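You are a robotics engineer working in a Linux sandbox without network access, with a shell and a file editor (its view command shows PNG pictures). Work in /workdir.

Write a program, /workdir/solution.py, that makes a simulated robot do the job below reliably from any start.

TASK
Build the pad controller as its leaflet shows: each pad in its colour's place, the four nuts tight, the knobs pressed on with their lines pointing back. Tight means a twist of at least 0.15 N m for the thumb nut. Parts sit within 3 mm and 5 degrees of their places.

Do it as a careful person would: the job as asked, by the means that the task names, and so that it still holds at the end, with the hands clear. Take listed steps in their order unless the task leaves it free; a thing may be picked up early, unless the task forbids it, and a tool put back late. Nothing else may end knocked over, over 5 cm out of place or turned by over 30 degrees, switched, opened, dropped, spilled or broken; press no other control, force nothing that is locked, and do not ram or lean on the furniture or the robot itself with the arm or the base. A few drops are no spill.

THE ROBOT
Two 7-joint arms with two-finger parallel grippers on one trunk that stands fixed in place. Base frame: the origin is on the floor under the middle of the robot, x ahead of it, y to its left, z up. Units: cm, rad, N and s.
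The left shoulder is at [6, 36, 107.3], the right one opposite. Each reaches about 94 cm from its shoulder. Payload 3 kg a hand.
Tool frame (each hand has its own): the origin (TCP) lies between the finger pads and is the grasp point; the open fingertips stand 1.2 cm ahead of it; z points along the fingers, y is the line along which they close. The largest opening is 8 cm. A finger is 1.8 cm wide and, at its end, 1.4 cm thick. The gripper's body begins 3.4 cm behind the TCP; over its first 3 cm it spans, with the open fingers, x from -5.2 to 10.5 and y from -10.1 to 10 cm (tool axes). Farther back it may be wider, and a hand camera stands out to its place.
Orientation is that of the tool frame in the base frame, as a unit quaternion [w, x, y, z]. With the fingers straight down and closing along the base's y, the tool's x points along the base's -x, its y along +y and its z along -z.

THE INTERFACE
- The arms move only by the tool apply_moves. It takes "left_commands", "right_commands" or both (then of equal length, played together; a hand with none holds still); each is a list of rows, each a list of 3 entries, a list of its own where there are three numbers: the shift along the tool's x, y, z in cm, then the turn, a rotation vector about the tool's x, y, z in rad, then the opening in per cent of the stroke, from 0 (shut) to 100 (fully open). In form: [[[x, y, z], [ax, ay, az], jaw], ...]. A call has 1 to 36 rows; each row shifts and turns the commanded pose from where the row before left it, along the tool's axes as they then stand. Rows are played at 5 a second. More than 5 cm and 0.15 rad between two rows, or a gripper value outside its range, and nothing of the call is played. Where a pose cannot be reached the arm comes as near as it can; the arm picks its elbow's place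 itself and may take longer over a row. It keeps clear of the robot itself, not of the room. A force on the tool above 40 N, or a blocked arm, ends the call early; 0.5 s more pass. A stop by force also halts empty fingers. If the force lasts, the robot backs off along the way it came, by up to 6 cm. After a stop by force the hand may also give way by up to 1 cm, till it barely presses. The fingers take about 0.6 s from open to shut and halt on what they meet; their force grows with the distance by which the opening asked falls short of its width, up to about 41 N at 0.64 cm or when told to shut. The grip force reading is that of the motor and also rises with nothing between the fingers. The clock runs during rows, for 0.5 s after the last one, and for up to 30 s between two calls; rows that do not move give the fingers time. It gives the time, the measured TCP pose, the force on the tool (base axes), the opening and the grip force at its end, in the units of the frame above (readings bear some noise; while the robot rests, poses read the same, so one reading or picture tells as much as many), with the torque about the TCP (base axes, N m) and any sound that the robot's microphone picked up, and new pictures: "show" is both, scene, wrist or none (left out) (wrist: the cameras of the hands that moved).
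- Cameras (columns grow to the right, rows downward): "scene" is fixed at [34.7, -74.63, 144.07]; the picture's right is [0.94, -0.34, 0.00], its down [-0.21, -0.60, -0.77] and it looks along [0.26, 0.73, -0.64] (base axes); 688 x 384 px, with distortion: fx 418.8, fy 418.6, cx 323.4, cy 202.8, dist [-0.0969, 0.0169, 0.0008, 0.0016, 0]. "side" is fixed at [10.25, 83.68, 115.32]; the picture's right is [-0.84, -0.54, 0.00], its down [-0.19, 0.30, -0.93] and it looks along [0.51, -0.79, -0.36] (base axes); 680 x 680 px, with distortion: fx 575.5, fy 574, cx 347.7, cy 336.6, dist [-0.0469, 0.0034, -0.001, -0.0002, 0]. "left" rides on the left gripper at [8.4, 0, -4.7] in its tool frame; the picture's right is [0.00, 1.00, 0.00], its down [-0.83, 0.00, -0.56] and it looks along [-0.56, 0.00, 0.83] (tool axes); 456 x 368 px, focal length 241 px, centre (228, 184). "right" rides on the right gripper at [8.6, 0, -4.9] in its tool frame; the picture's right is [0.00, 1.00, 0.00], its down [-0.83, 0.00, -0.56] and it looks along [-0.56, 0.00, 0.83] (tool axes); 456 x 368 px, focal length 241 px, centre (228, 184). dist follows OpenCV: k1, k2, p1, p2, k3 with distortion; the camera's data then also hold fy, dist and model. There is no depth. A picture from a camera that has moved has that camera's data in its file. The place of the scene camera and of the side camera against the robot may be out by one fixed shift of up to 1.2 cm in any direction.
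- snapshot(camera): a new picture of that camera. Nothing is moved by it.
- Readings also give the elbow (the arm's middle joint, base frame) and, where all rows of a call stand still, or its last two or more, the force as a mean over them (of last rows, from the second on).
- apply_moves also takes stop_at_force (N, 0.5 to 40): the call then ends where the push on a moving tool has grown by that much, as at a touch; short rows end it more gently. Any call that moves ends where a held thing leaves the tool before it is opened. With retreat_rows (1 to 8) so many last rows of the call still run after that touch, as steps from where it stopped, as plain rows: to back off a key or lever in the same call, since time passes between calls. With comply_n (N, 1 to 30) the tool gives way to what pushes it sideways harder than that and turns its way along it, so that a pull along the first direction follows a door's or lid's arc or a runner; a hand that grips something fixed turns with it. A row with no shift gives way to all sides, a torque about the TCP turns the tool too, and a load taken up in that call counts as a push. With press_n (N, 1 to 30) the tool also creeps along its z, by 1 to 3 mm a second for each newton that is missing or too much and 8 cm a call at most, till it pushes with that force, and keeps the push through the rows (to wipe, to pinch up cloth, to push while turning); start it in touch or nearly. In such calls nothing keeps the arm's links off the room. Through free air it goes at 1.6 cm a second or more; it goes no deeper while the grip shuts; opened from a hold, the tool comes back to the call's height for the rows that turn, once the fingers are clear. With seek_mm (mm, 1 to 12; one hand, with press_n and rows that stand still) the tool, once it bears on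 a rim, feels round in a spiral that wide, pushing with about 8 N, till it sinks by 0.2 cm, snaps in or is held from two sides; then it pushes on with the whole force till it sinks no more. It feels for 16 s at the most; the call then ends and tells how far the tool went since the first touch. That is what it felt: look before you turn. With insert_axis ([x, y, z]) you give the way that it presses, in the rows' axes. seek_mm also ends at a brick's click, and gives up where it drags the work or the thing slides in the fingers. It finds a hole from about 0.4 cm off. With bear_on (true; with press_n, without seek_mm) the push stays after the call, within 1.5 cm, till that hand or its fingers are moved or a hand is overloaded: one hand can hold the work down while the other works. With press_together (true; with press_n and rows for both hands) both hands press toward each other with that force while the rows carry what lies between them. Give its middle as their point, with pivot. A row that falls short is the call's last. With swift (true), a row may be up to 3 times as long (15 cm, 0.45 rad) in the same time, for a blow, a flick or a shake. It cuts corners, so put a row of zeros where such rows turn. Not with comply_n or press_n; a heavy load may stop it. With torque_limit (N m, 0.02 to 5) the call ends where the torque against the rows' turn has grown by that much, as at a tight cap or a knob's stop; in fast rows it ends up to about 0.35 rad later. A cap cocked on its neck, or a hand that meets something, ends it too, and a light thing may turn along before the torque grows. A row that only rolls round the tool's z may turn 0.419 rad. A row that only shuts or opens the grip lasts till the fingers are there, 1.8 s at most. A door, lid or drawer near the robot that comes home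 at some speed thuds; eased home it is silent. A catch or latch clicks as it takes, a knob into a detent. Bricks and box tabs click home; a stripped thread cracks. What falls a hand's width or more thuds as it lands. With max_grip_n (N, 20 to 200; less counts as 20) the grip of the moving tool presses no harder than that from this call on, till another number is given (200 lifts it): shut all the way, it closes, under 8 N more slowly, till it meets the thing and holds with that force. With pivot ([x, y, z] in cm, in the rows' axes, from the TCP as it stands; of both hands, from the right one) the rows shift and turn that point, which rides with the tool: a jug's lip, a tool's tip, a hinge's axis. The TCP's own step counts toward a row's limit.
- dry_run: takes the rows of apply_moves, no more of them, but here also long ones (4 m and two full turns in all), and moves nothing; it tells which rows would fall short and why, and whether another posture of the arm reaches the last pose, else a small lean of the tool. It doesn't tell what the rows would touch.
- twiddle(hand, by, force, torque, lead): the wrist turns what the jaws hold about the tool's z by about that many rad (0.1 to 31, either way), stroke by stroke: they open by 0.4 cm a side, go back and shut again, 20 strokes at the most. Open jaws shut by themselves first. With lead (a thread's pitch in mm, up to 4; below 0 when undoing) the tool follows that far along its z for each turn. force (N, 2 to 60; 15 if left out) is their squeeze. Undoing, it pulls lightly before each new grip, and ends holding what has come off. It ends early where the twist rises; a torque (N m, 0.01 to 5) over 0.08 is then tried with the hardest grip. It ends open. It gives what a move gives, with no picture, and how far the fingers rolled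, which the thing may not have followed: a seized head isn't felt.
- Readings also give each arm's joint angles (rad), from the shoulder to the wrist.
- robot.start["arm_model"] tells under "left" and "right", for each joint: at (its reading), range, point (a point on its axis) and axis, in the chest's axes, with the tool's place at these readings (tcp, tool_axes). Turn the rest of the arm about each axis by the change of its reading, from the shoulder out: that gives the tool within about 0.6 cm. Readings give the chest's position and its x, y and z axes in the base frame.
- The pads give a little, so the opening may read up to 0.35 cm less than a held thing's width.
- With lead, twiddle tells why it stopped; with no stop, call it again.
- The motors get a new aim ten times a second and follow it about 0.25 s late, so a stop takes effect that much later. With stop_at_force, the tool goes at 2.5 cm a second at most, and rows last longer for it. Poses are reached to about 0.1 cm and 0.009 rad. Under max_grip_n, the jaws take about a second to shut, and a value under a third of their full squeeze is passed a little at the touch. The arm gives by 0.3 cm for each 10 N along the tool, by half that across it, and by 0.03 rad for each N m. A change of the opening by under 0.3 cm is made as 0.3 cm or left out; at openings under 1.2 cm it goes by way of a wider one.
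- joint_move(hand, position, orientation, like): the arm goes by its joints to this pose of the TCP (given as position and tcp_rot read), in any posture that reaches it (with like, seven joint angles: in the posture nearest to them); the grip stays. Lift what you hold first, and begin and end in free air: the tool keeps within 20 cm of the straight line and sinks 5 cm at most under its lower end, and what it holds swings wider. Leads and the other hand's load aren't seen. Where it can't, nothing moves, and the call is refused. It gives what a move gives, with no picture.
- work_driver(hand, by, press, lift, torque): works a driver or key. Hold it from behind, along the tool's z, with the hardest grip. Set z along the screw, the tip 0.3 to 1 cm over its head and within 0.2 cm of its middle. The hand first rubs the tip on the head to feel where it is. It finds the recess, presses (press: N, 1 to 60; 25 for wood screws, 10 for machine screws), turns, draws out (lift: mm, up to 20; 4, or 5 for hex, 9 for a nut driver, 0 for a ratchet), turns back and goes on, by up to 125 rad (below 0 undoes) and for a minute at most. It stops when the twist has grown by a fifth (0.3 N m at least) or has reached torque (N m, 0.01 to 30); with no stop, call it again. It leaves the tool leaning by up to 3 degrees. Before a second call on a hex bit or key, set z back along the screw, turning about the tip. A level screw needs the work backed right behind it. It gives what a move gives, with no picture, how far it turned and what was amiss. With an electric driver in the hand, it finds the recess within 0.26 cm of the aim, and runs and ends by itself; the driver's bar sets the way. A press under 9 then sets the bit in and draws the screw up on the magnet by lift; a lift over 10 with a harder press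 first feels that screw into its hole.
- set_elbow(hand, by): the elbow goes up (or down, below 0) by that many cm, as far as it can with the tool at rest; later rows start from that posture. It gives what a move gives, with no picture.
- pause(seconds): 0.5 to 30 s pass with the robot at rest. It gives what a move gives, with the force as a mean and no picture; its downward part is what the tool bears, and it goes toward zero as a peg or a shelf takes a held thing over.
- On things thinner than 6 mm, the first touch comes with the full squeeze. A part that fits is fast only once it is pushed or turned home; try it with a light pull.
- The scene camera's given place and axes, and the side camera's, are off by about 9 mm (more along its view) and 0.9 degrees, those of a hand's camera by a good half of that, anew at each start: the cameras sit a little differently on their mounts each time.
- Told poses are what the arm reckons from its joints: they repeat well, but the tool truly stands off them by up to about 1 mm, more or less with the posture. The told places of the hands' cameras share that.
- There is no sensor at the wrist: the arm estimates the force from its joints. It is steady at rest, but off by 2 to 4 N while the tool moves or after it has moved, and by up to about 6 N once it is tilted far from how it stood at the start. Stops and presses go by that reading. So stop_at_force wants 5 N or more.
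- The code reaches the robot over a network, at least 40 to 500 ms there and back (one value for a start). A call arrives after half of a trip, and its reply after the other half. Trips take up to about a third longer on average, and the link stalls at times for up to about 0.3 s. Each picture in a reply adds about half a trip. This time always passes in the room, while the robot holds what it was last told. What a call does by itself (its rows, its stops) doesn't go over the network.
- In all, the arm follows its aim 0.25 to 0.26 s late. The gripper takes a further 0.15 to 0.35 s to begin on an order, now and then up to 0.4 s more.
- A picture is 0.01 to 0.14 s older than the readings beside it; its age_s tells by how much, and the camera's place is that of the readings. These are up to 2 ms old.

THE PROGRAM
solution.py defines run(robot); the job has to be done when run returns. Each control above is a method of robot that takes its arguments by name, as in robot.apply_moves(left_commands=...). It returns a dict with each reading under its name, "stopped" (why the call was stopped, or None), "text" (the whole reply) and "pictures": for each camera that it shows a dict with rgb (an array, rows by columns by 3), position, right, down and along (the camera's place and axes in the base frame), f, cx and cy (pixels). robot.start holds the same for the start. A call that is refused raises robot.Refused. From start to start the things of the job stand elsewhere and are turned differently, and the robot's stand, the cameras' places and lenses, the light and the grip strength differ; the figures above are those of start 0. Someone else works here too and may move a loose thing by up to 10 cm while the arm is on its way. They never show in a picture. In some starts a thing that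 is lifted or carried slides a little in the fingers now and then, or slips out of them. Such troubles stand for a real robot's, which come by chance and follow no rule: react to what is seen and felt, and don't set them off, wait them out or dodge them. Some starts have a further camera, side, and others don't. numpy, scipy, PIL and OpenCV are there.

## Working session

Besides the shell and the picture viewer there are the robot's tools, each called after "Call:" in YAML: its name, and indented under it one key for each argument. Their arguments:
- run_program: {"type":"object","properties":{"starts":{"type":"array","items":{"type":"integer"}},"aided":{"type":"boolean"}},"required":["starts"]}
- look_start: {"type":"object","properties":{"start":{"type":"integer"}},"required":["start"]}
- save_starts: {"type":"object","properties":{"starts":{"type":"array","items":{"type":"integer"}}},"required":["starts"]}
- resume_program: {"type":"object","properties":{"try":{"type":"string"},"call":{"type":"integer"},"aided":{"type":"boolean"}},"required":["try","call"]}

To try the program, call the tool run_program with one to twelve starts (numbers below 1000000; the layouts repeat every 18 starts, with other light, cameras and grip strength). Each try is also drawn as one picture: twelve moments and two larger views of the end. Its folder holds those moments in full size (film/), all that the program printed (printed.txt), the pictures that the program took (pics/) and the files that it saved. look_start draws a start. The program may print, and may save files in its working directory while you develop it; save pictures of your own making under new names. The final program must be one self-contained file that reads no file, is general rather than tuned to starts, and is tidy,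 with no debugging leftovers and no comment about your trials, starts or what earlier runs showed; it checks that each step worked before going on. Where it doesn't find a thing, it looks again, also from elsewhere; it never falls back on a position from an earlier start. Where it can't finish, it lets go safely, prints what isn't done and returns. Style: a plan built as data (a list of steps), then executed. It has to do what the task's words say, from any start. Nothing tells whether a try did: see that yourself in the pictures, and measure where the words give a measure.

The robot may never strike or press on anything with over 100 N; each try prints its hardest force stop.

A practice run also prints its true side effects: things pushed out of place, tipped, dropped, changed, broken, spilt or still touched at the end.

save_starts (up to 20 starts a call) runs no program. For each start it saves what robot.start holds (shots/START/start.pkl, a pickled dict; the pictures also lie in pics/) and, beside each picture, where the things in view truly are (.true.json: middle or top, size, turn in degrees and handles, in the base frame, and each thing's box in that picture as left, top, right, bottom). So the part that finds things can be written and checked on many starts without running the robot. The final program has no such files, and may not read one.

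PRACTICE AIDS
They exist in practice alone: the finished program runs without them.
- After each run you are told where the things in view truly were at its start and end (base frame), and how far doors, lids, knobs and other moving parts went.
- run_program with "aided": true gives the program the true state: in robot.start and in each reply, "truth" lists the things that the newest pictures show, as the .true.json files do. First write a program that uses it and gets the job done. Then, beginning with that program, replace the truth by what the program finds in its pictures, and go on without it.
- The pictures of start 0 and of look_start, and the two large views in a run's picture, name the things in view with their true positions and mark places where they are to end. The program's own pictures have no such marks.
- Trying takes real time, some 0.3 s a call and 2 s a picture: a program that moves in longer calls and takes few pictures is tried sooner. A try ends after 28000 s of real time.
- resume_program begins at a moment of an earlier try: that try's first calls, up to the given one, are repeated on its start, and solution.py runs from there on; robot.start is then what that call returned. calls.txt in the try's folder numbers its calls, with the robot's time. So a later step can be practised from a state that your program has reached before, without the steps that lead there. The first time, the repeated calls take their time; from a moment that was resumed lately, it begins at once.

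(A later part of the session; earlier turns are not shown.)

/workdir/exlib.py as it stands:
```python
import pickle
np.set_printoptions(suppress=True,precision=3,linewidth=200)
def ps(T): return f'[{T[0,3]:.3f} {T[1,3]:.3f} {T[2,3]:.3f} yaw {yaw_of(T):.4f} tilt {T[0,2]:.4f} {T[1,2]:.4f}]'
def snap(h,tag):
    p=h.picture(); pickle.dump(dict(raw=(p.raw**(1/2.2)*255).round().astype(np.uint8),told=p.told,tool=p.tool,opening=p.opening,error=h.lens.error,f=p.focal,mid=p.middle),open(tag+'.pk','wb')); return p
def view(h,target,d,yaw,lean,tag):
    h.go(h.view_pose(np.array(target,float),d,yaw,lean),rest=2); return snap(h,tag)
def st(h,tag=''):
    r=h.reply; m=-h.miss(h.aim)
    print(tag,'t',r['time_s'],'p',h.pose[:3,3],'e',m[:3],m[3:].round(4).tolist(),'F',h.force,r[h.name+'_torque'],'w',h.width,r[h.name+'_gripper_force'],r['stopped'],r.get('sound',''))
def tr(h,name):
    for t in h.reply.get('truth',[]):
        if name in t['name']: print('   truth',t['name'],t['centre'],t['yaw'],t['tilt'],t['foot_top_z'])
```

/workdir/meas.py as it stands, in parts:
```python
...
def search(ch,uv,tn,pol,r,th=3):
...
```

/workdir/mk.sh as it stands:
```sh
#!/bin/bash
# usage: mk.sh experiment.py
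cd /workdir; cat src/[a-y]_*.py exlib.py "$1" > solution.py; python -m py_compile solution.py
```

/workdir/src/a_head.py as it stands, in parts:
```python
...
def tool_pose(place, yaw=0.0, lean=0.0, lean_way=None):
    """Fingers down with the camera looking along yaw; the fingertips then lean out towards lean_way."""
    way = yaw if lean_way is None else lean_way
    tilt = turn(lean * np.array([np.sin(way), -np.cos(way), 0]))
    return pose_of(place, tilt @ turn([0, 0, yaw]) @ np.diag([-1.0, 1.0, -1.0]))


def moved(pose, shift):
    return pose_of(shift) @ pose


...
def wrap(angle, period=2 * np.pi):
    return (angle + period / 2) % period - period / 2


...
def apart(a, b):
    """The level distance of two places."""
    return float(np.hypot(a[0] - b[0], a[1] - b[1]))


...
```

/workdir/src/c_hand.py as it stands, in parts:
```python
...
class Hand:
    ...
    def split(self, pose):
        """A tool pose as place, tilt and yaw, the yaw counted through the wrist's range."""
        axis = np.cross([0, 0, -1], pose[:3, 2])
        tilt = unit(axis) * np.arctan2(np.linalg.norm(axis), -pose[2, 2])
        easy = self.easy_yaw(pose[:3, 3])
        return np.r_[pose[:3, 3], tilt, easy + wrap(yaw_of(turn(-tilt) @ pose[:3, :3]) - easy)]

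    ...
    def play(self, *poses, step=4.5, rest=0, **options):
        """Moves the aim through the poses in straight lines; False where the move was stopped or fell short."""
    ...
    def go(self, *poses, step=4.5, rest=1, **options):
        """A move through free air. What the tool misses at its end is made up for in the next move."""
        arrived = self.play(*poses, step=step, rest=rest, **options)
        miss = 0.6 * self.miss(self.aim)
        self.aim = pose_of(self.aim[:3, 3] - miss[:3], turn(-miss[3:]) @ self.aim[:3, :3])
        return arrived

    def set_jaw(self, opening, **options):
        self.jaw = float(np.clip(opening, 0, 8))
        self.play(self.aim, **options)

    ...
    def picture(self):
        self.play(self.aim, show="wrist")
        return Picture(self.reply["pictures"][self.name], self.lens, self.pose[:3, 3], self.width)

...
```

Call:
run_program:
  starts: [0,1,2,3]
  aided: true

```text
start 0: the program ran to its end; ended at 314 s after 209 calls; force stops 0; side effects: none; picture: runs/017_start0/film.png
truly, at the start (base frame, cm): pad circuit board middle [68.9, 32.8, 77.3], turned 7.0 degrees; face plate middle [67.0, -17.6, 76.1], turned 176.0 degrees; yellow drum pad middle [61.4, 3.8, 74.7], turned -79.0 degrees; purple drum pad middle [57.6, 12.1, 74.7], turned 33.0 degrees; purple drum pad middle [48.4, -8.2, 74.7], turned -61.0 degrees; blue drum pad middle [50.4, 7.8, 74.7], turned 64.0 degrees; red drum pad middle [51.0, 20.0, 74.7], turned -24.0 degrees; yellow drum pad middle [55.3, 1.3, 74.7], turned 98.0 degrees; red drum pad middle [58.7, -4.8, 74.7], turned -67.0 degrees; blue drum pad middle [57.4, 19.2, 74.7], turned 117.0 degrees; thumb nut middle [59.3, -33.3, 74.7], turned -135.0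 degrees; thumb nut middle [65.3, -38.4, 74.7], turned 54.0 degrees; thumb nut middle [53.2, -37.6, 74.7], turned 56.0 degrees; thumb nut middle [71.3, -30.8, 74.7], turned 43.0 degrees; black knob middle [55.3, 44.5, 74.9], turned -83.0 degrees; black knob middle [68.8, 46.0, 74.9], turned -67.0 degrees
truly, at the end (base frame, cm): pad circuit board middle [68.9, 32.8, 77.3], turned 7.0 degrees; face plate middle [67.1, -17.6, 76.1], turned 176.0 degrees; yellow drum pad middle [61.4, 3.8, 74.7], turned -79.0 degrees; purple drum pad middle [57.6, 12.1, 74.7], turned 33.0 degrees; purple drum pad middle [48.4, -8.2, 74.7], turned -61.0 degrees; blue drum pad middle [50.4, 7.8, 74.7], turned 64.0 degrees; red drum pad middle [51.0, 20.0, 74.7], turned -24.0 degrees; yellow drum pad middle [55.3, 1.3, 74.7], turned 98.0 degrees; red drum pad middle [58.7, -4.8, 74.7], turned -67.0 degrees; blue drum pad middle [57.4, 19.2, 74.7], turned 117.0 degrees; thumb nut middle [59.3, -33.3, 74.7], turned -135.0 degrees; thumb nut middle [65.3, -38.4, 74.7], turned 54.0 degrees; thumb nut middle [53.2, -37.6, 74.7], turned 56.0 degrees; thumb nut middle [71.3, -30.8, 74.7], turned 43.0 degrees; black knob middle [55.3, 44.5, 74.9], turned -83.0 degrees; black knob middle [68.8, 46.0, 74.9], turned -67.0 degrees
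-0.  0. -0.] 0.97
2 0.55 2 w 1.19 1.17 moved [0.002 0.003 0.002] [ 0. -0. -0.] 1.0
3 0.7 0 w 1.19 1.19 moved [-0.014  0.008 -0.03 ] [-0.    -0.001  0.002] 0.99
3 0.7 1 w 1.19 1.19 moved [-0.    -0.001 -0.   ] [-0.    -0.     0.001] 0.97
3 0.7 2 w 1.19 1.19 moved [0.    0.002 0.003] [ 0. -0.  0.] 1.0
4 0.3 0 w 1.19 1.17 moved [-0.005  0.    -0.   ] [ 0.    -0.001  0.   ] 0.97
4 0.3 1 w 1.19 1.17 moved [-0.  0. -0.] [ 0. -0.  0.] 0.97
4 0.3 2 w 1.19 1.17 moved [ 0.001 -0.002  0.   ] [-0.  0. -0.] 1.0
5 0.55 0 w 1.21 1.21 moved [0.013 0.002 0.011] [ 0.    -0.001  0.   ] 0.99
5 0.55 1 w 1.21 1.21 moved [-0. -0. -0.] [-0. -0.  0.] 0.99
5 0.55 2 w 1.21 1.21 moved [0.001 0.001 0.002] [0. 0. 0.] 1.0
6 0.7 0 w 1.19 1.17 moved [-0.027 -0.005  0.008] [ 0.002 -0.    -0.001] 0.99
6 0.7 1 w 1.19 1.17 moved [-0.     0.009 -0.464] [-0.041  0.004  0.001] 0.99
6 0.7 2 w 1.19 1.17 moved [-0.     0.011  0.082] [ 0.045 -0.    -0.   ] 1.0
7 0.3 0 w 1.19 1.17 moved [-0.028  0.015 -0.018] [ 0.001 -0.002 -0.   ] 0.97
7 0.3 1 w 1.19 1.17 moved [0.001 0.002 0.001] [ 0.  0. -0.] 0.97
7 0.3 2 w 1.19 1.17 moved [ 0.001 -0.002  0.   ] [ 0. -0. -0.] 1.0
8 0.55 0 STOP stopped in row 4 (right hand): the held thing left the tool; the commanded pose is now the measured one 0.0 [-0.017 -0.035  4.961]
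9 0.7 0 w 1.19 1.19 moved [-0.073 -0.034 -0.025] [-0.002  0.     0.002] 0.99
9 0.7 1 w 1.19 1.19 moved [-0.     0.003  0.001] [-0.     0.     0.001] 0.99
9 0.7 2 w 1.19 1.17 moved [0.001 0.002 0.002] [ 0. -0.  0.] 1.0
10 0.3 0 w 1.19 1.17 moved [ 0.037 -0.032 -0.   ] [-0.001 -0.     0.001] 0.97
10 0.3 1 w 1.19 1.17 moved [-0.     0.003  0.002] [ 0. -0.  0.] 0.97
10 0.3 2 w 1.19 1.17 moved [ 0.    -0.003 -0.001] [-0. -0.  0.] 1.0
11 0.55 0 w 1.19 1.19 moved [-0.032 -0.005  0.013] [-0.001  0.001  0.   ] 0.99
11 0.55 1 w 1.19 1.19 moved [-0.    -0.    -0.001] [-0. -0.  0.] 0.99
11 0.55 2 w 1.19 1.19 moved [0.001 0.    0.   ] [0. 0. 0.] 1.0
12 0.7 0 STOP stopped in row 4 (right hand): the held thing left the tool; the commanded pose is now the measured one 0.0 [ 0.003 -0.005  4.986]
13 0.3 0 w 1.19 1.19 moved [0.03  0.038 0.011] [ 0.001 -0.002  0.001] 1.0
13 0.3 1 w 1.19 1.17 moved [-0.003 -0.001 -0.002] [-0.  0.  0.] 1.0
13 0.3 2 w 1.19 1.17 moved [0.    0.    0.002] [ 0. -0.  0.] 1.0
14 0.55 0 w 1.21 1.21 moved [ 0.038 -0.015  0.003] [-0.    -0.002  0.001] 0.99
14 0.55 1 w 1.21 1.21 moved [ 0.001 -0.001 -0.001] [-0.  0. -0.] 0.99
14 0.55 2 w 1.21 1.21 moved [-0.001  0.001  0.002] [ 0. -0. -0.] 1.0

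start 1: the program ran to its end; ended at 207 s after 165 calls; force stops 0; side effects: none; picture: runs/017_start1/film.png
truly, at the start (base frame, cm): pad circuit board middle [67.0, 18.3, 77.3], turned 4.0 degrees; face plate middle [64.0, -30.0, 76.1], turned -179.0 degrees; yellow drum pad middle [57.1, -10.6, 74.7], turned -99.0 degrees; purple drum pad middle [45.9, 17.8, 74.7], turned 109.0 degrees; purple drum pad middle [46.5, -14.5, 74.7], turned -59.0 degrees; blue drum pad middle [55.0, 5.0, 74.7], turned 43.0 degrees; red drum pad middle [43.6, -27.4, 74.7], turned 107.0 degrees; yellow drum pad middle [57.3, -4.6, 74.7], turned -98.0 degrees; red drum pad middle [53.2, -16.9, 74.7], turned -80.0 degrees; blue drum pad middle [45.4, -0.6, 74.7], turned -125.0 degrees; thumb nut middle [48.9, -41.5, 74.7], turned 145.0 degrees; thumb nut middle [48.2, -36.7, 74.7], turned -108.0 degrees; thumb nut middle [55.6, -41.3, 74.7], turned -66.0 degrees; thumb nut middle [81.2, -31.8, 74.7], turned -96.0 degrees; black knob middle [48.6, 27.8, 74.9], turned -33.0 degrees; black knob middle [53.4, 33.0, 74.9], turned -138.0 degrees
truly, at the end (base frame, cm): pad circuit board middle [67.0, 18.3, 77.3], turned 4.0 degrees; face plate middle [59.0, -29.9, 75.8], turned -180.0 degrees; yellow drum pad middle [57.1, -10.6, 74.7], turned -99.0 degrees; purple drum pad middle [45.9, 17.8, 74.7], turned 109.0 degrees; purple drum pad middle [46.5, -14.5, 74.7], turned -59.0 degrees; blue drum pad middle [55.0, 5.0, 74.7], turned 43.0 degrees; red drum pad middle [43.6, -27.4, 74.7], turned 107.0 degrees; yellow drum pad middle [57.3, -4.6, 74.7], turned -98.0 degrees; red drum pad middle [53.2, -16.9, 74.7], turned -80.0 degrees; blue drum pad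 middle [45.4, -0.6, 74.7], turned -125.0 degrees; thumb nut middle [48.9, -41.5, 74.7], turned 145.0 degrees; thumb nut middle [48.2, -36.7, 74.7], turned -108.0 degrees; thumb nut middle [55.6, -41.3, 74.7], turned -66.0 degrees; thumb nut middle [81.2, -31.8, 74.7], turned -96.0 degrees; black knob middle [48.6, 27.8, 74.9], turned -33.0 degrees; black knob middle [53.4, 33.0, 74.9], turned -138.0 degrees
 the tool; the commanded pose is now the measured one 0.0 [0.03  0.036 5.05 ]
1 0.3 0 w 1.19 1.19 moved [-0.061  0.018  0.003] [ 0.     0.002 -0.003] 0.98
1 0.3 1 w 1.19 1.19 moved [ 0.     0.001 -0.   ] [-0.  0. -0.] 0.98
1 0.3 2 w 1.19 1.19 moved [-0.    -0.001  0.001] [-0. -0. -0.] 0.98
2 0.55 0 STOP stopped in row 4 (right hand): the held thing left the tool; the commanded pose is now the measured one 0.0 [0.062 0.029 5.076]
3 0.7 0 w 1.19 1.19 moved [-0.105  0.015  0.042] [-0.001  0.001 -0.   ] 1.0
3 0.7 1 w 1.19 1.19 moved [0.    0.001 0.   ] [-0.  0. -0.] 1.0
3 0.7 2 w 1.19 1.19 moved [0.001 0.001 0.001] [ 0.  0. -0.] 1.0
4 0.3 0 w 1.19 1.19 moved [-0.05  -0.    -0.001] [-0.     0.     0.001] 1.0
4 0.3 1 w 1.19 1.19 moved [-0.001  0.003  0.   ] [-0.    -0.     0.001] 1.0
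4 0.3 2 w 1.19 1.19 moved [0.001 0.002 0.002] [ 0. -0.  0.] 1.0
5 0.55 0 w 1.21 1.21 moved [-0.073  0.006 -0.012] [-0.002  0.001  0.   ] 0.98
5 0.55 1 w 1.21 1.21 moved [0.001 0.002 0.   ] [0. 0. 0.] 0.98
5 0.55 2 w 1.21 1.21 moved [0.001 0.    0.001] [-0. -0.  0.] 0.98
6 0.7 0 w 1.19 1.19 moved [-0.044 -0.013  0.017] [-0.002  0.001  0.001] 0.98
6 0.7 1 w 1.19 1.19 moved [-0.001  0.002  0.   ] [ 0. -0.  0.] 1.0
6 0.7 2 w 1.19 1.19 moved [0.002 0.001 0.001] [-0.  0.  0.] 1.0
7 0.3 0 w 1.19 1.19 moved [-0.014  0.006 -0.004] [-0.    -0.001 -0.001] 0.98
7 0.3 1 w 1.19 1.19 moved [-0. -0. -0.] [-0. -0.  0.] 0.98
7 0.3 2 w 1.19 1.19 moved [ 0.001 -0.     0.   ] [-0.  0. -0.] 0.98
8 0.55 0 w 1.21 1.21 moved [ 0.017  0.017 -0.025] [ 0.001  0.001 -0.   ] 1.0
8 0.55 1 w 1.21 1.21 moved [ 0.001 -0.001 -0.   ] [-0.  0.  0.] 1.0
8 0.55 2 w 1.21 1.21 moved [0.002 0.    0.001] [ 0.  0. -0.] 1.0
9 0.7 0 w 1.19 1.19 moved [-0.026 -0.015 -0.024] [-0.     0.001 -0.001] 0.98
9 0.7 1 w 1.19 1.19 moved [-0.001 -0.     0.   ] [-0.001 -0.     0.   ] 0.98
9 0.7 2 w 1.19 1.19 moved [0.003 0.004 0.001] [0.001 0.    0.   ] 0.98
10 0.3 0 w 1.19 1.19 moved [-0.011 -0.048 -0.012] [-0.     0.     0.001] 0.98
10 0.3 1 w 1.19 1.19 moved [-0.001 -0.001 -0.   ] [-0. -0.  0.] 1.0
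10 0.3 2 w 1.19 1.19 moved [0.003 0.002 0.002] [ 0.  0. -0.] 0.98
11 0.55 0 w 1.21 1.21 moved [-0.011 -0.012  0.018] [0.    0.001 0.   ] 0.98
11 0.55 1 STOP stopped in row 7 (right hand): the held thing left the tool; the commanded pose is now the measured one 0.0 [-2.501 -0.035  4.857]
lost [63.611 -30.320 76.412 yaw 3.1246 tilt -0.0308 -0.0663] (np.float64(0.226890756302521), 27)
   truth face plate [59.0, -29.9, 75.8] -180.0 5 [74.6, 77.1]

start 2: the program ran to its end; ended at 259 s after 221 calls; force stops 0; side effects: none; picture: runs/017_start2/film.png
truly, at the start (base frame, cm): pad circuit board middle [58.5, 13.7, 77.3], turned 5.0 degrees; face plate middle [58.9, -39.1, 76.1], turned -179.0 degrees; yellow drum pad middle [45.8, -10.5, 74.7], turned -94.0 degrees; purple drum pad middle [40.8, 16.3, 74.7], turned -153.0 degrees; purple drum pad middle [50.4, -22.8, 74.7], turned -6.0 degrees; blue drum pad middle [48.6, -28.4, 74.7], turned -88.0 degrees; red drum pad middle [37.4, -14.7, 74.7], turned -81.0 degrees; yellow drum pad middle [42.0, -0.5, 74.7], turned -35.0 degrees; red drum pad middle [50.1, -3.4, 74.7], turned -66.0 degrees; blue drum pad middle [52.1, -12.6, 74.7], turned 131.0 degrees; thumb nut middle [47.8, -49.8, 74.7], turned -157.0 degrees; thumb nut middle [41.0, -23.9, 74.7], turned 24.0 degrees; thumb nut middle [42.0, -56.1, 74.7], turned -174.0 degrees; thumb nut middle [76.3, -54.7, 74.7], turned 68.0 degrees; black knob middle [44.3, 26.2, 74.9], turned -70.0 degrees; black knob middle [49.6, 27.7, 74.9], turned -108.0 degrees
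truly, at the end (base frame, cm): pad circuit board middle [58.5, 13.7, 77.3], turned 5.0 degrees; face plate middle [59.0, -39.1, 76.1], turned -179.0 degrees; yellow drum pad middle [45.8, -10.5, 74.7], turned -94.0 degrees; purple drum pad middle [40.8, 16.3, 74.7], turned -153.0 degrees; purple drum pad middle [50.4, -22.8, 74.7], turned -6.0 degrees; blue drum pad middle [48.6, -28.4, 74.7], turned -88.0 degrees; red drum pad middle [37.4, -14.7, 74.7], turned -81.0 degrees; yellow drum pad middle [42.0, -0.5, 74.7], turned -35.0 degrees; red drum pad middle [50.1, -3.4, 74.7], turned -66.0 degrees; blue drum pad middle [52.1, -12.6, 74.7], turned 131.0 degrees; thumb nut middle [47.8, -49.8, 74.7], turned -157.0 degrees; thumb nut middle [41.0, -23.9, 74.7], turned 24.0 degrees; thumb nut middle [42.0, -56.1, 74.7], turned -174.0 degrees; thumb nut middle [76.3, -54.7, 74.7], turned 68.0 degrees; black knob middle [44.3, 26.2, 74.9], turned -70.0 degrees; black knob middle [49.6, 27.7, 74.9], turned -108.0 degrees
w 1.2 1.2 moved [0.037 0.022 0.007] [ 0.001 -0.    -0.001] 0.98
3 0.7 1 w 1.2 1.2 moved [-0.  0.  0.] [ 0. -0.  0.] 0.98
3 0.7 2 w 1.2 1.2 moved [ 0.    -0.001 -0.   ] [ 0.  0. -0.] 1.0
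4 0.3 0 w 1.2 1.2 moved [ 0.032 -0.008 -0.01 ] [ 0.001 -0.002  0.005] 0.98
4 0.3 1 w 1.2 1.2 moved [ 0.001 -0.001  0.   ] [-0.  0.  0.] 0.98
4 0.3 2 w 1.2 1.2 moved [ 0.004 -0.002 -0.   ] [ 0.     0.001 -0.   ] 1.0
5 0.55 0 w 1.22 1.22 moved [-0.054 -0.022 -0.021] [0.001 0.    0.002] 0.98
5 0.55 1 w 1.22 1.22 moved [-0.001 -0.001  0.   ] [ 0. -0.  0.] 0.98
5 0.55 2 w 1.22 1.22 moved [ 0.    -0.001  0.   ] [ 0. -0.  0.] 1.0
6 0.7 0 w 1.2 1.2 moved [-0.001  0.017 -0.017] [ 0.002 -0.001  0.001] 1.0
6 0.7 1 w 1.2 1.2 moved [-0. -0. -0.] [-0. -0.  0.] 1.0
6 0.7 2 w 1.2 1.2 moved [-0.001 -0.     0.   ] [ 0. -0.  0.] 1.0
7 0.3 0 w 1.2 1.2 moved [-0.01  -0.003 -0.024] [ 0.001 -0.003  0.002] 0.98
7 0.3 1 w 1.2 1.2 moved [-0.    -0.001 -0.   ] [-0. -0.  0.] 0.98
7 0.3 2 w 1.2 1.2 moved [-0.    -0.001  0.   ] [ 0. -0.  0.] 0.98
8 0.55 0 w 1.22 1.22 moved [-0.043 -0.025 -0.005] [-0.    -0.001  0.003] 1.0
8 0.55 1 w 1.22 1.22 moved [-0.    -0.001 -0.   ] [-0. -0.  0.] 0.98
8 0.55 2 w 1.22 1.22 moved [-0.    -0.     0.001] [ 0.  0. -0.] 1.0
9 0.7 0 w 1.2 1.2 moved [-0.035 -0.021 -0.006] [ 0.003 -0.003  0.002] 0.98
9 0.7 1 w 1.2 1.2 moved [-0.001  0.001 -0.   ] [-0.    -0.     0.001] 0.98
9 0.7 2 w 1.2 1.2 moved [0.001 0.    0.   ] [ 0. -0.  0.] 1.0
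10 0.3 0 w 1.2 1.2 moved [ 0.02   0.013 -0.   ] [ 0.    -0.001  0.002] 0.98
10 0.3 1 w 1.2 1.2 moved [-0.    -0.001 -0.   ] [-0.  0.  0.] 0.98
10 0.3 2 w 1.2 1.2 moved [-0.    -0.001 -0.   ] [ 0. -0.  0.] 1.0
11 0.55 0 w 1.22 1.22 moved [-0.041 -0.007 -0.01 ] [-0.001 -0.002  0.002] 0.98
11 0.55 1 w 1.22 1.22 moved [ 0.001 -0.001 -0.001] [ 0. -0.  0.] 0.98
11 0.55 2 w 1.22 1.22 moved [-0.001 -0.     0.001] [ 0. -0.  0.] 1.0
12 0.7 0 w 1.2 1.2 moved [-0.015 -0.02  -0.01 ] [ 0.001 -0.001  0.001] 0.98
12 0.7 1 w 1.2 1.2 moved [-0.001  0.     0.   ] [-0. -0.  0.] 1.0
12 0.7 2 w 1.2 1.2 moved [-0.    -0.001 -0.   ] [0. 0. 0.] 1.0
13 0.3 0 w 1.2 1.2 moved [-0.01  -0.05  -0.017] [-0.    -0.002  0.002] 0.98
13 0.3 1 w 1.2 1.2 moved [-0.    -0.001 -0.   ] [-0.  0. -0.] 0.98
13 0.3 2 w 1.2 1.2 moved [ 0.    -0.002  0.   ] [ 0. -0.  0.] 1.0
14 0.55 0 w 1.22 1.22 moved [-0.03  -0.01  -0.008] [ 0.002 -0.001  0.002] 0.98
14 0.55 1 w 1.22 1.22 moved [ 0.001 -0.001 -0.001] [-0.  0. -0.] 0.98
14 0.55 2 w 1.22 1.22 moved [ 0.    -0.002 -0.001] [ 0.  0. -0.] 1.0

start 3: the program ran to its end; ended at 271 s after 221 calls; force stops 0; side effects: none; picture: runs/017_start3/film.png
truly, at the start (base frame, cm): pad circuit board middle [61.2, 21.0, 77.3], turned -2.0 degrees; face plate middle [64.1, -26.6, 76.1], turned -180.0 degrees; yellow drum pad middle [50.9, -7.9, 74.7], turned -106.0 degrees; purple drum pad middle [50.6, 9.3, 74.7], turned -130.0 degrees; purple drum pad middle [39.8, -16.3, 74.7], turned -81.0 degrees; blue drum pad middle [46.2, 3.0, 74.7], turned 166.0 degrees; red drum pad middle [39.8, 25.1, 74.7], turned 119.0 degrees; yellow drum pad middle [42.8, 31.6, 74.7], turned 12.0 degrees; red drum pad middle [46.5, -14.4, 74.7], turned 119.0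 degrees; blue drum pad middle [43.8, 9.4, 74.7], turned 163.0 degrees; thumb nut middle [43.0, -24.8, 74.7], turned -95.0 degrees; thumb nut middle [76.7, -42.9, 74.7], turned 12.0 degrees; thumb nut middle [45.2, -20.2, 74.7], turned 147.0 degrees; thumb nut middle [56.2, -48.2, 74.7], turned 17.0 degrees; black knob middle [43.4, 37.9, 74.9], turned -45.0 degrees; black knob middle [56.5, 36.2, 74.9], turned -151.0 degrees
truly, at the end (base frame, cm): pad circuit board middle [61.2, 21.0, 77.3], turned -2.0 degrees; face plate middle [64.1, -26.6, 76.1], turned -180.0 degrees; yellow drum pad middle [50.9, -7.9, 74.7], turned -106.0 degrees; purple drum pad middle [50.6, 9.3, 74.7], turned -130.0 degrees; purple drum pad middle [39.8, -16.3, 74.7], turned -81.0 degrees; blue drum pad middle [46.2, 3.0, 74.7], turned 166.0 degrees; red drum pad middle [39.8, 25.1, 74.7], turned 119.0 degrees; yellow drum pad middle [42.8, 31.6, 74.7], turned 12.0 degrees; red drum pad middle [46.5, -14.4, 74.7], turned 119.0 degrees; blue drum pad middle [43.8, 9.4, 74.7], turned 163.0 degrees; thumb nut middle [43.0, -24.8, 74.7], turned -95.0 degrees; thumb nut middle [76.7, -42.9, 74.7], turned 12.0 degrees; thumb nut middle [45.2, -20.2, 74.7], turned 147.0 degrees; thumb nut middle [56.2, -48.2, 74.7], turned 17.0 degrees; black knob middle [43.4, 37.9, 74.9], turned -45.0 degrees; black knob middle [56.5, 36.2, 74.9], turned -151.0 degrees
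001  0.003] [-0.001 -0.     0.001] 1.0
4 0.3 0 w 1.15 1.15 moved [0.002 0.029 0.008] [0.001 0.    0.001] 0.88
4 0.3 1 w 1.15 1.15 moved [-0.003  0.01  -0.104] [-0.003 -0.     0.   ] 0.91
4 0.3 2 w 1.15 1.15 moved [ 0.    -0.001  0.001] [-0.    -0.001  0.001] 1.0
5 0.55 0 w 1.19 1.19 moved [-0.018  0.003  0.026] [0.002 0.    0.001] 0.96
5 0.55 1 w 1.19 1.15 moved [0.098 0.127 0.181] [-0.001  0.023  0.012] 0.0
5 0.55 2 w 1.19 1.15 moved [-0.082  0.069 -0.217] [ 0.005  0.006 -0.007] 0.37
6 0.7 0 w 1.19 1.19 moved [-0.029 -0.004  0.03 ] [ 0.001 -0.001  0.001] 0.89
6 0.7 1 w 1.19 1.19 moved [0.004 0.006 0.003] [ 0.     0.001 -0.001] 0.91
6 0.7 2 w 1.19 1.19 moved [-0.003 -0.004 -0.   ] [-0. -0.  0.] 1.0
7 0.3 0 w 1.15 1.15 moved [-0.044  0.008 -0.009] [0.003 0.    0.002] 0.93
7 0.3 1 w 1.15 1.15 moved [-0.001  0.002  0.   ] [-0.001  0.    -0.001] 0.9
7 0.3 2 w 1.15 1.15 moved [ 0.002 -0.004  0.   ] [-0.  0. -0.] 1.0
8 0.55 0 w 1.19 1.19 moved [-0.033  0.016  0.004] [0.002 0.001 0.001] 0.87
8 0.55 1 w 1.19 1.19 moved [-0.003 -0.002 -0.002] [-0.001 -0.    -0.   ] 0.89
8 0.55 2 w 1.19 1.19 moved [-0.001  0.     0.001] [ 0.    -0.001  0.001] 0.98
9 0.7 0 w 1.15 1.15 moved [ 0.001 -0.008  0.005] [-0.  0. -0.] 0.96
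9 0.7 1 w 1.15 1.15 moved [-0.003 -0.005 -0.004] [ 0.    -0.001  0.001] 0.89
9 0.7 2 w 1.15 1.15 moved [0.002 0.003 0.002] [ 0.  0. -0.] 1.0
10 0.3 0 w 1.15 1.15 moved [-0.01   0.013  0.002] [ 0.001  0.    -0.001] 0.9
10 0.3 1 w 1.15 1.15 moved [-0.004  0.003  0.001] [ 0.001 -0.001  0.001] 0.88
10 0.3 2 w 1.15 1.15 moved [ 0.001 -0.005 -0.002] [-0.001 -0.     0.   ] 1.0
11 0.55 0 w 1.19 1.19 moved [-0.018 -0.012  0.018] [0.002 0.    0.   ] 0.91
11 0.55 1 w 1.19 1.19 moved [-0.001 -0.003 -0.003] [ 0. -0. -0.] 0.91
11 0.55 2 w 1.19 1.19 moved [-0.003 -0.001  0.003] [-0. -0.  0.] 1.0
12 0.7 0 w 1.15 1.15 moved [-0.038 -0.027 -0.009] [ 0.001  0.001 -0.   ] 0.93
12 0.7 1 w 1.15 1.15 moved [-0.002 -0.005 -0.002] [ 0.    -0.001  0.001] 0.93
12 0.7 2 w 1.15 1.15 moved [ 0.001 -0.001  0.002] [-0.     0.    -0.001] 1.0
13 0.3 0 w 1.15 1.15 moved [ 0.018 -0.011 -0.005] [-0.     0.001  0.001] 0.83
13 0.3 1 w 1.15 1.15 moved [0.002 0.004 0.002] [ 0. -0.  0.] 0.83
13 0.3 2 w 1.15 1.15 moved [-0.003 -0.    -0.001] [ 0.    -0.001  0.001] 1.0
14 0.55 0 w 1.19 1.19 moved [ 0.047 -0.006 -0.01 ] [ 0.002  0.001 -0.001] 0.88
14 0.55 1 w 1.19 1.19 moved [-0.003 -0.005 -0.002] [-0.    -0.     0.001] 0.88
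14 0.55 2 w 1.19 1.19 moved [0.004 0.004 0.002] [ 0.001 -0.    -0.   ] 0.98
```

```bash
cd /workdir; for s in 0 1 2 3; do echo start $s; python - <<E
import re
for l in open('runs/017_start$s/printed.txt'):
    m=re.search(r'moved \[(.*?)\] \[(.*?)\]',l)
    if m:
        a=list(map(float,m[1].split()));b=list(map(float,m[2].split()))
        if abs(a[2])>.06 or max(map(abs,b))>.006: print(l.strip())
    else: print(l.strip()[:200])
E
done; ls runs/017_start0
```

```text
start 0
[66.961 -17.597 76.264 yaw 3.0751 tilt 0.0000 0.0000] 1.0 [ 0.007  0.068 -0.517  0.005  0.007  0.001]
6 0.7 1 w 1.19 1.17 moved [-0.     0.009 -0.464] [-0.041  0.004  0.001] 0.99
6 0.7 2 w 1.19 1.17 moved [-0.     0.011  0.082] [ 0.045 -0.    -0.   ] 1.0
8 0.55 0 STOP stopped in row 4 (right hand): the held thing left the tool; the commanded pose is now the measured one 0.0 [-0.017 -0.035  4.961]
12 0.7 0 STOP stopped in row 4 (right hand): the held thing left the tool; the commanded pose is now the measured one 0.0 [ 0.003 -0.005  4.986]
start 1
[64.007 -30.076 76.263 yaw -3.1323 tilt 0.0000 0.0000] 0.9902506963788301 [-1.021  0.156  0.596  0.002  0.006  0.006]
0 0.7 0 STOP stopped in row 4 (right hand): the held thing left the tool; the commanded pose is now the measured one 0.0 [0.03  0.036 5.05 ]
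2 0.55 0 STOP stopped in row 4 (right hand): the held thing left the tool; the commanded pose is now the measured one 0.0 [0.062 0.029 5.076]
11 0.55 1 STOP stopped in row 7 (right hand): the held thing left the tool; the commanded pose is now the measured one 0.0 [-2.501 -0.035  4.857]
lost [63.611 -30.320 76.412 yaw 3.1246 tilt -0.0308 -0.0663] (np.float64(0.226890756302521), 27)
truth face plate [59.0, -29.9, 75.8] -180.0 5 [74.6, 77.1]
start 2
[59.026 -39.187 76.272 yaw -3.1241 tilt 0.0000 0.0000] 0.9856733524355301 [-0.099  0.618  0.585  0.002  0.006  0.   ]
start 3
[64.143 -26.609 76.218 yaw -3.1381 tilt 0.0000 0.0000] 1.0 [-0.122  0.34   1.357 -0.001  0.004  0.01 ]
4 0.3 1 w 1.15 1.15 moved [-0.003  0.01  -0.104] [-0.003 -0.     0.   ] 0.91
5 0.55 1 w 1.19 1.15 moved [0.098 0.127 0.181] [-0.001  0.023  0.012] 0.0
5 0.55 2 w 1.19 1.15 moved [-0.082  0.069 -0.217] [ 0.005  0.006 -0.007] 0.37
calls.txt
f0.pk
f1.pk
film
film.png
k0.pk
k1.pk
k2.pk
pics
printed.txt
solution.py
```

```bash
cd /workdir; cat > ex11.py <<'E'
def things(reply,name):
    return [t for t in reply.get('truth',[]) if name in t['name']]
def nearest(h,name,p):
    T=things(h.reply,name)
    return min(T,key=lambda t:apart(t['centre'],p)) if T else None
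def run(robot):
    L=Hand(robot,'left');R=Hand(robot,'right')
    for name,h,jaw,force,tip,n in [('pad',L,4.6,20,.4,14),('pad',L,4.6,200,.4,10),('knob',L,3.6,200,.2,12),('nut',R,3.6,200,.2,12)]:
        o=R if h is L else L
        o.go(tool_pose([45,40*o.side,105],0))
        T=[t for t in things(robot.start,name) if 'board' not in t['name']]
        T.sort(key=lambda t:apart(t['centre'],h.shoulder))
        if force==200 and name=='pad': T=T[1:]
        name=T[0]['name'] if name!='pad' else 'drum pad'
        t=T.pop(0)
        for k in range(n):
            x,y,_=t['centre'];yaw=wrap(np.radians(t['yaw']),np.pi/2) if 'pad' in name else 0
            g=tool_pose([x,y,74+tip+1.2],yaw);h.jaw=jaw
            h.go(moved(g,[0,0,8]),moved(g,[0,0,2]));h.go(g,step=1.5);h.set_jaw(0,max_grip_n=force);w=h.width;t0=h.reply['time_s']
            h.go(moved(g,[0,0,5]),moved(g,[0,-20*h.side,5]),moved(g,[0,0,5]),step=2.5)
            if h.reply['stopped']:
                print(name,force,k,'STOP',h.reply['stopped'][:60],h.width,h.pose[:3,3]-g[:3,3],h.reply['time_s']-t0);print([l for l in h.reply['text'].split('\n') if 'sound' in l])
                p=h.pose[:3,3].copy();h.jaw=8;h.go(moved(h.aim,[0,0,10]),rest=5);snap(h,f'd{name[:3]}{force}_{k}');t=nearest(h,name,p);print('    ',t and (np.array(t['centre'])-g[:3,3],t['tilt'],t['foot_top_z']))
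                if not t or t['tilt']>3 or t['foot_top_z'][0]>74.2:
                    if not T: break
                    t=T.pop(0)
                continue
            h.picture();u=nearest(h,name,h.pose[:3,3])
            d=np.array(u['centre'])-t['centre']-(h.pose[:3,3]-g[:3,3])
            if abs(d).max()>.13 or u['tilt']>1 or abs(h.width-w)>.04: print(name,force,k,'slid',d,u['tilt'],wrap(u['yaw']-t['yaw'],360),w,h.width)
            h.play(moved(g,[0,0,max(0,-d[2])]),step=1.5,rest=1);h.set_jaw(jaw);h.go(moved(h.aim,[0,0,3]));h.picture();t=nearest(h,name,g[:3,3])
        h.go(moved(h.aim,[0,0,12]))
E
./mk.sh ex11.py
```

```text
(no output)
```

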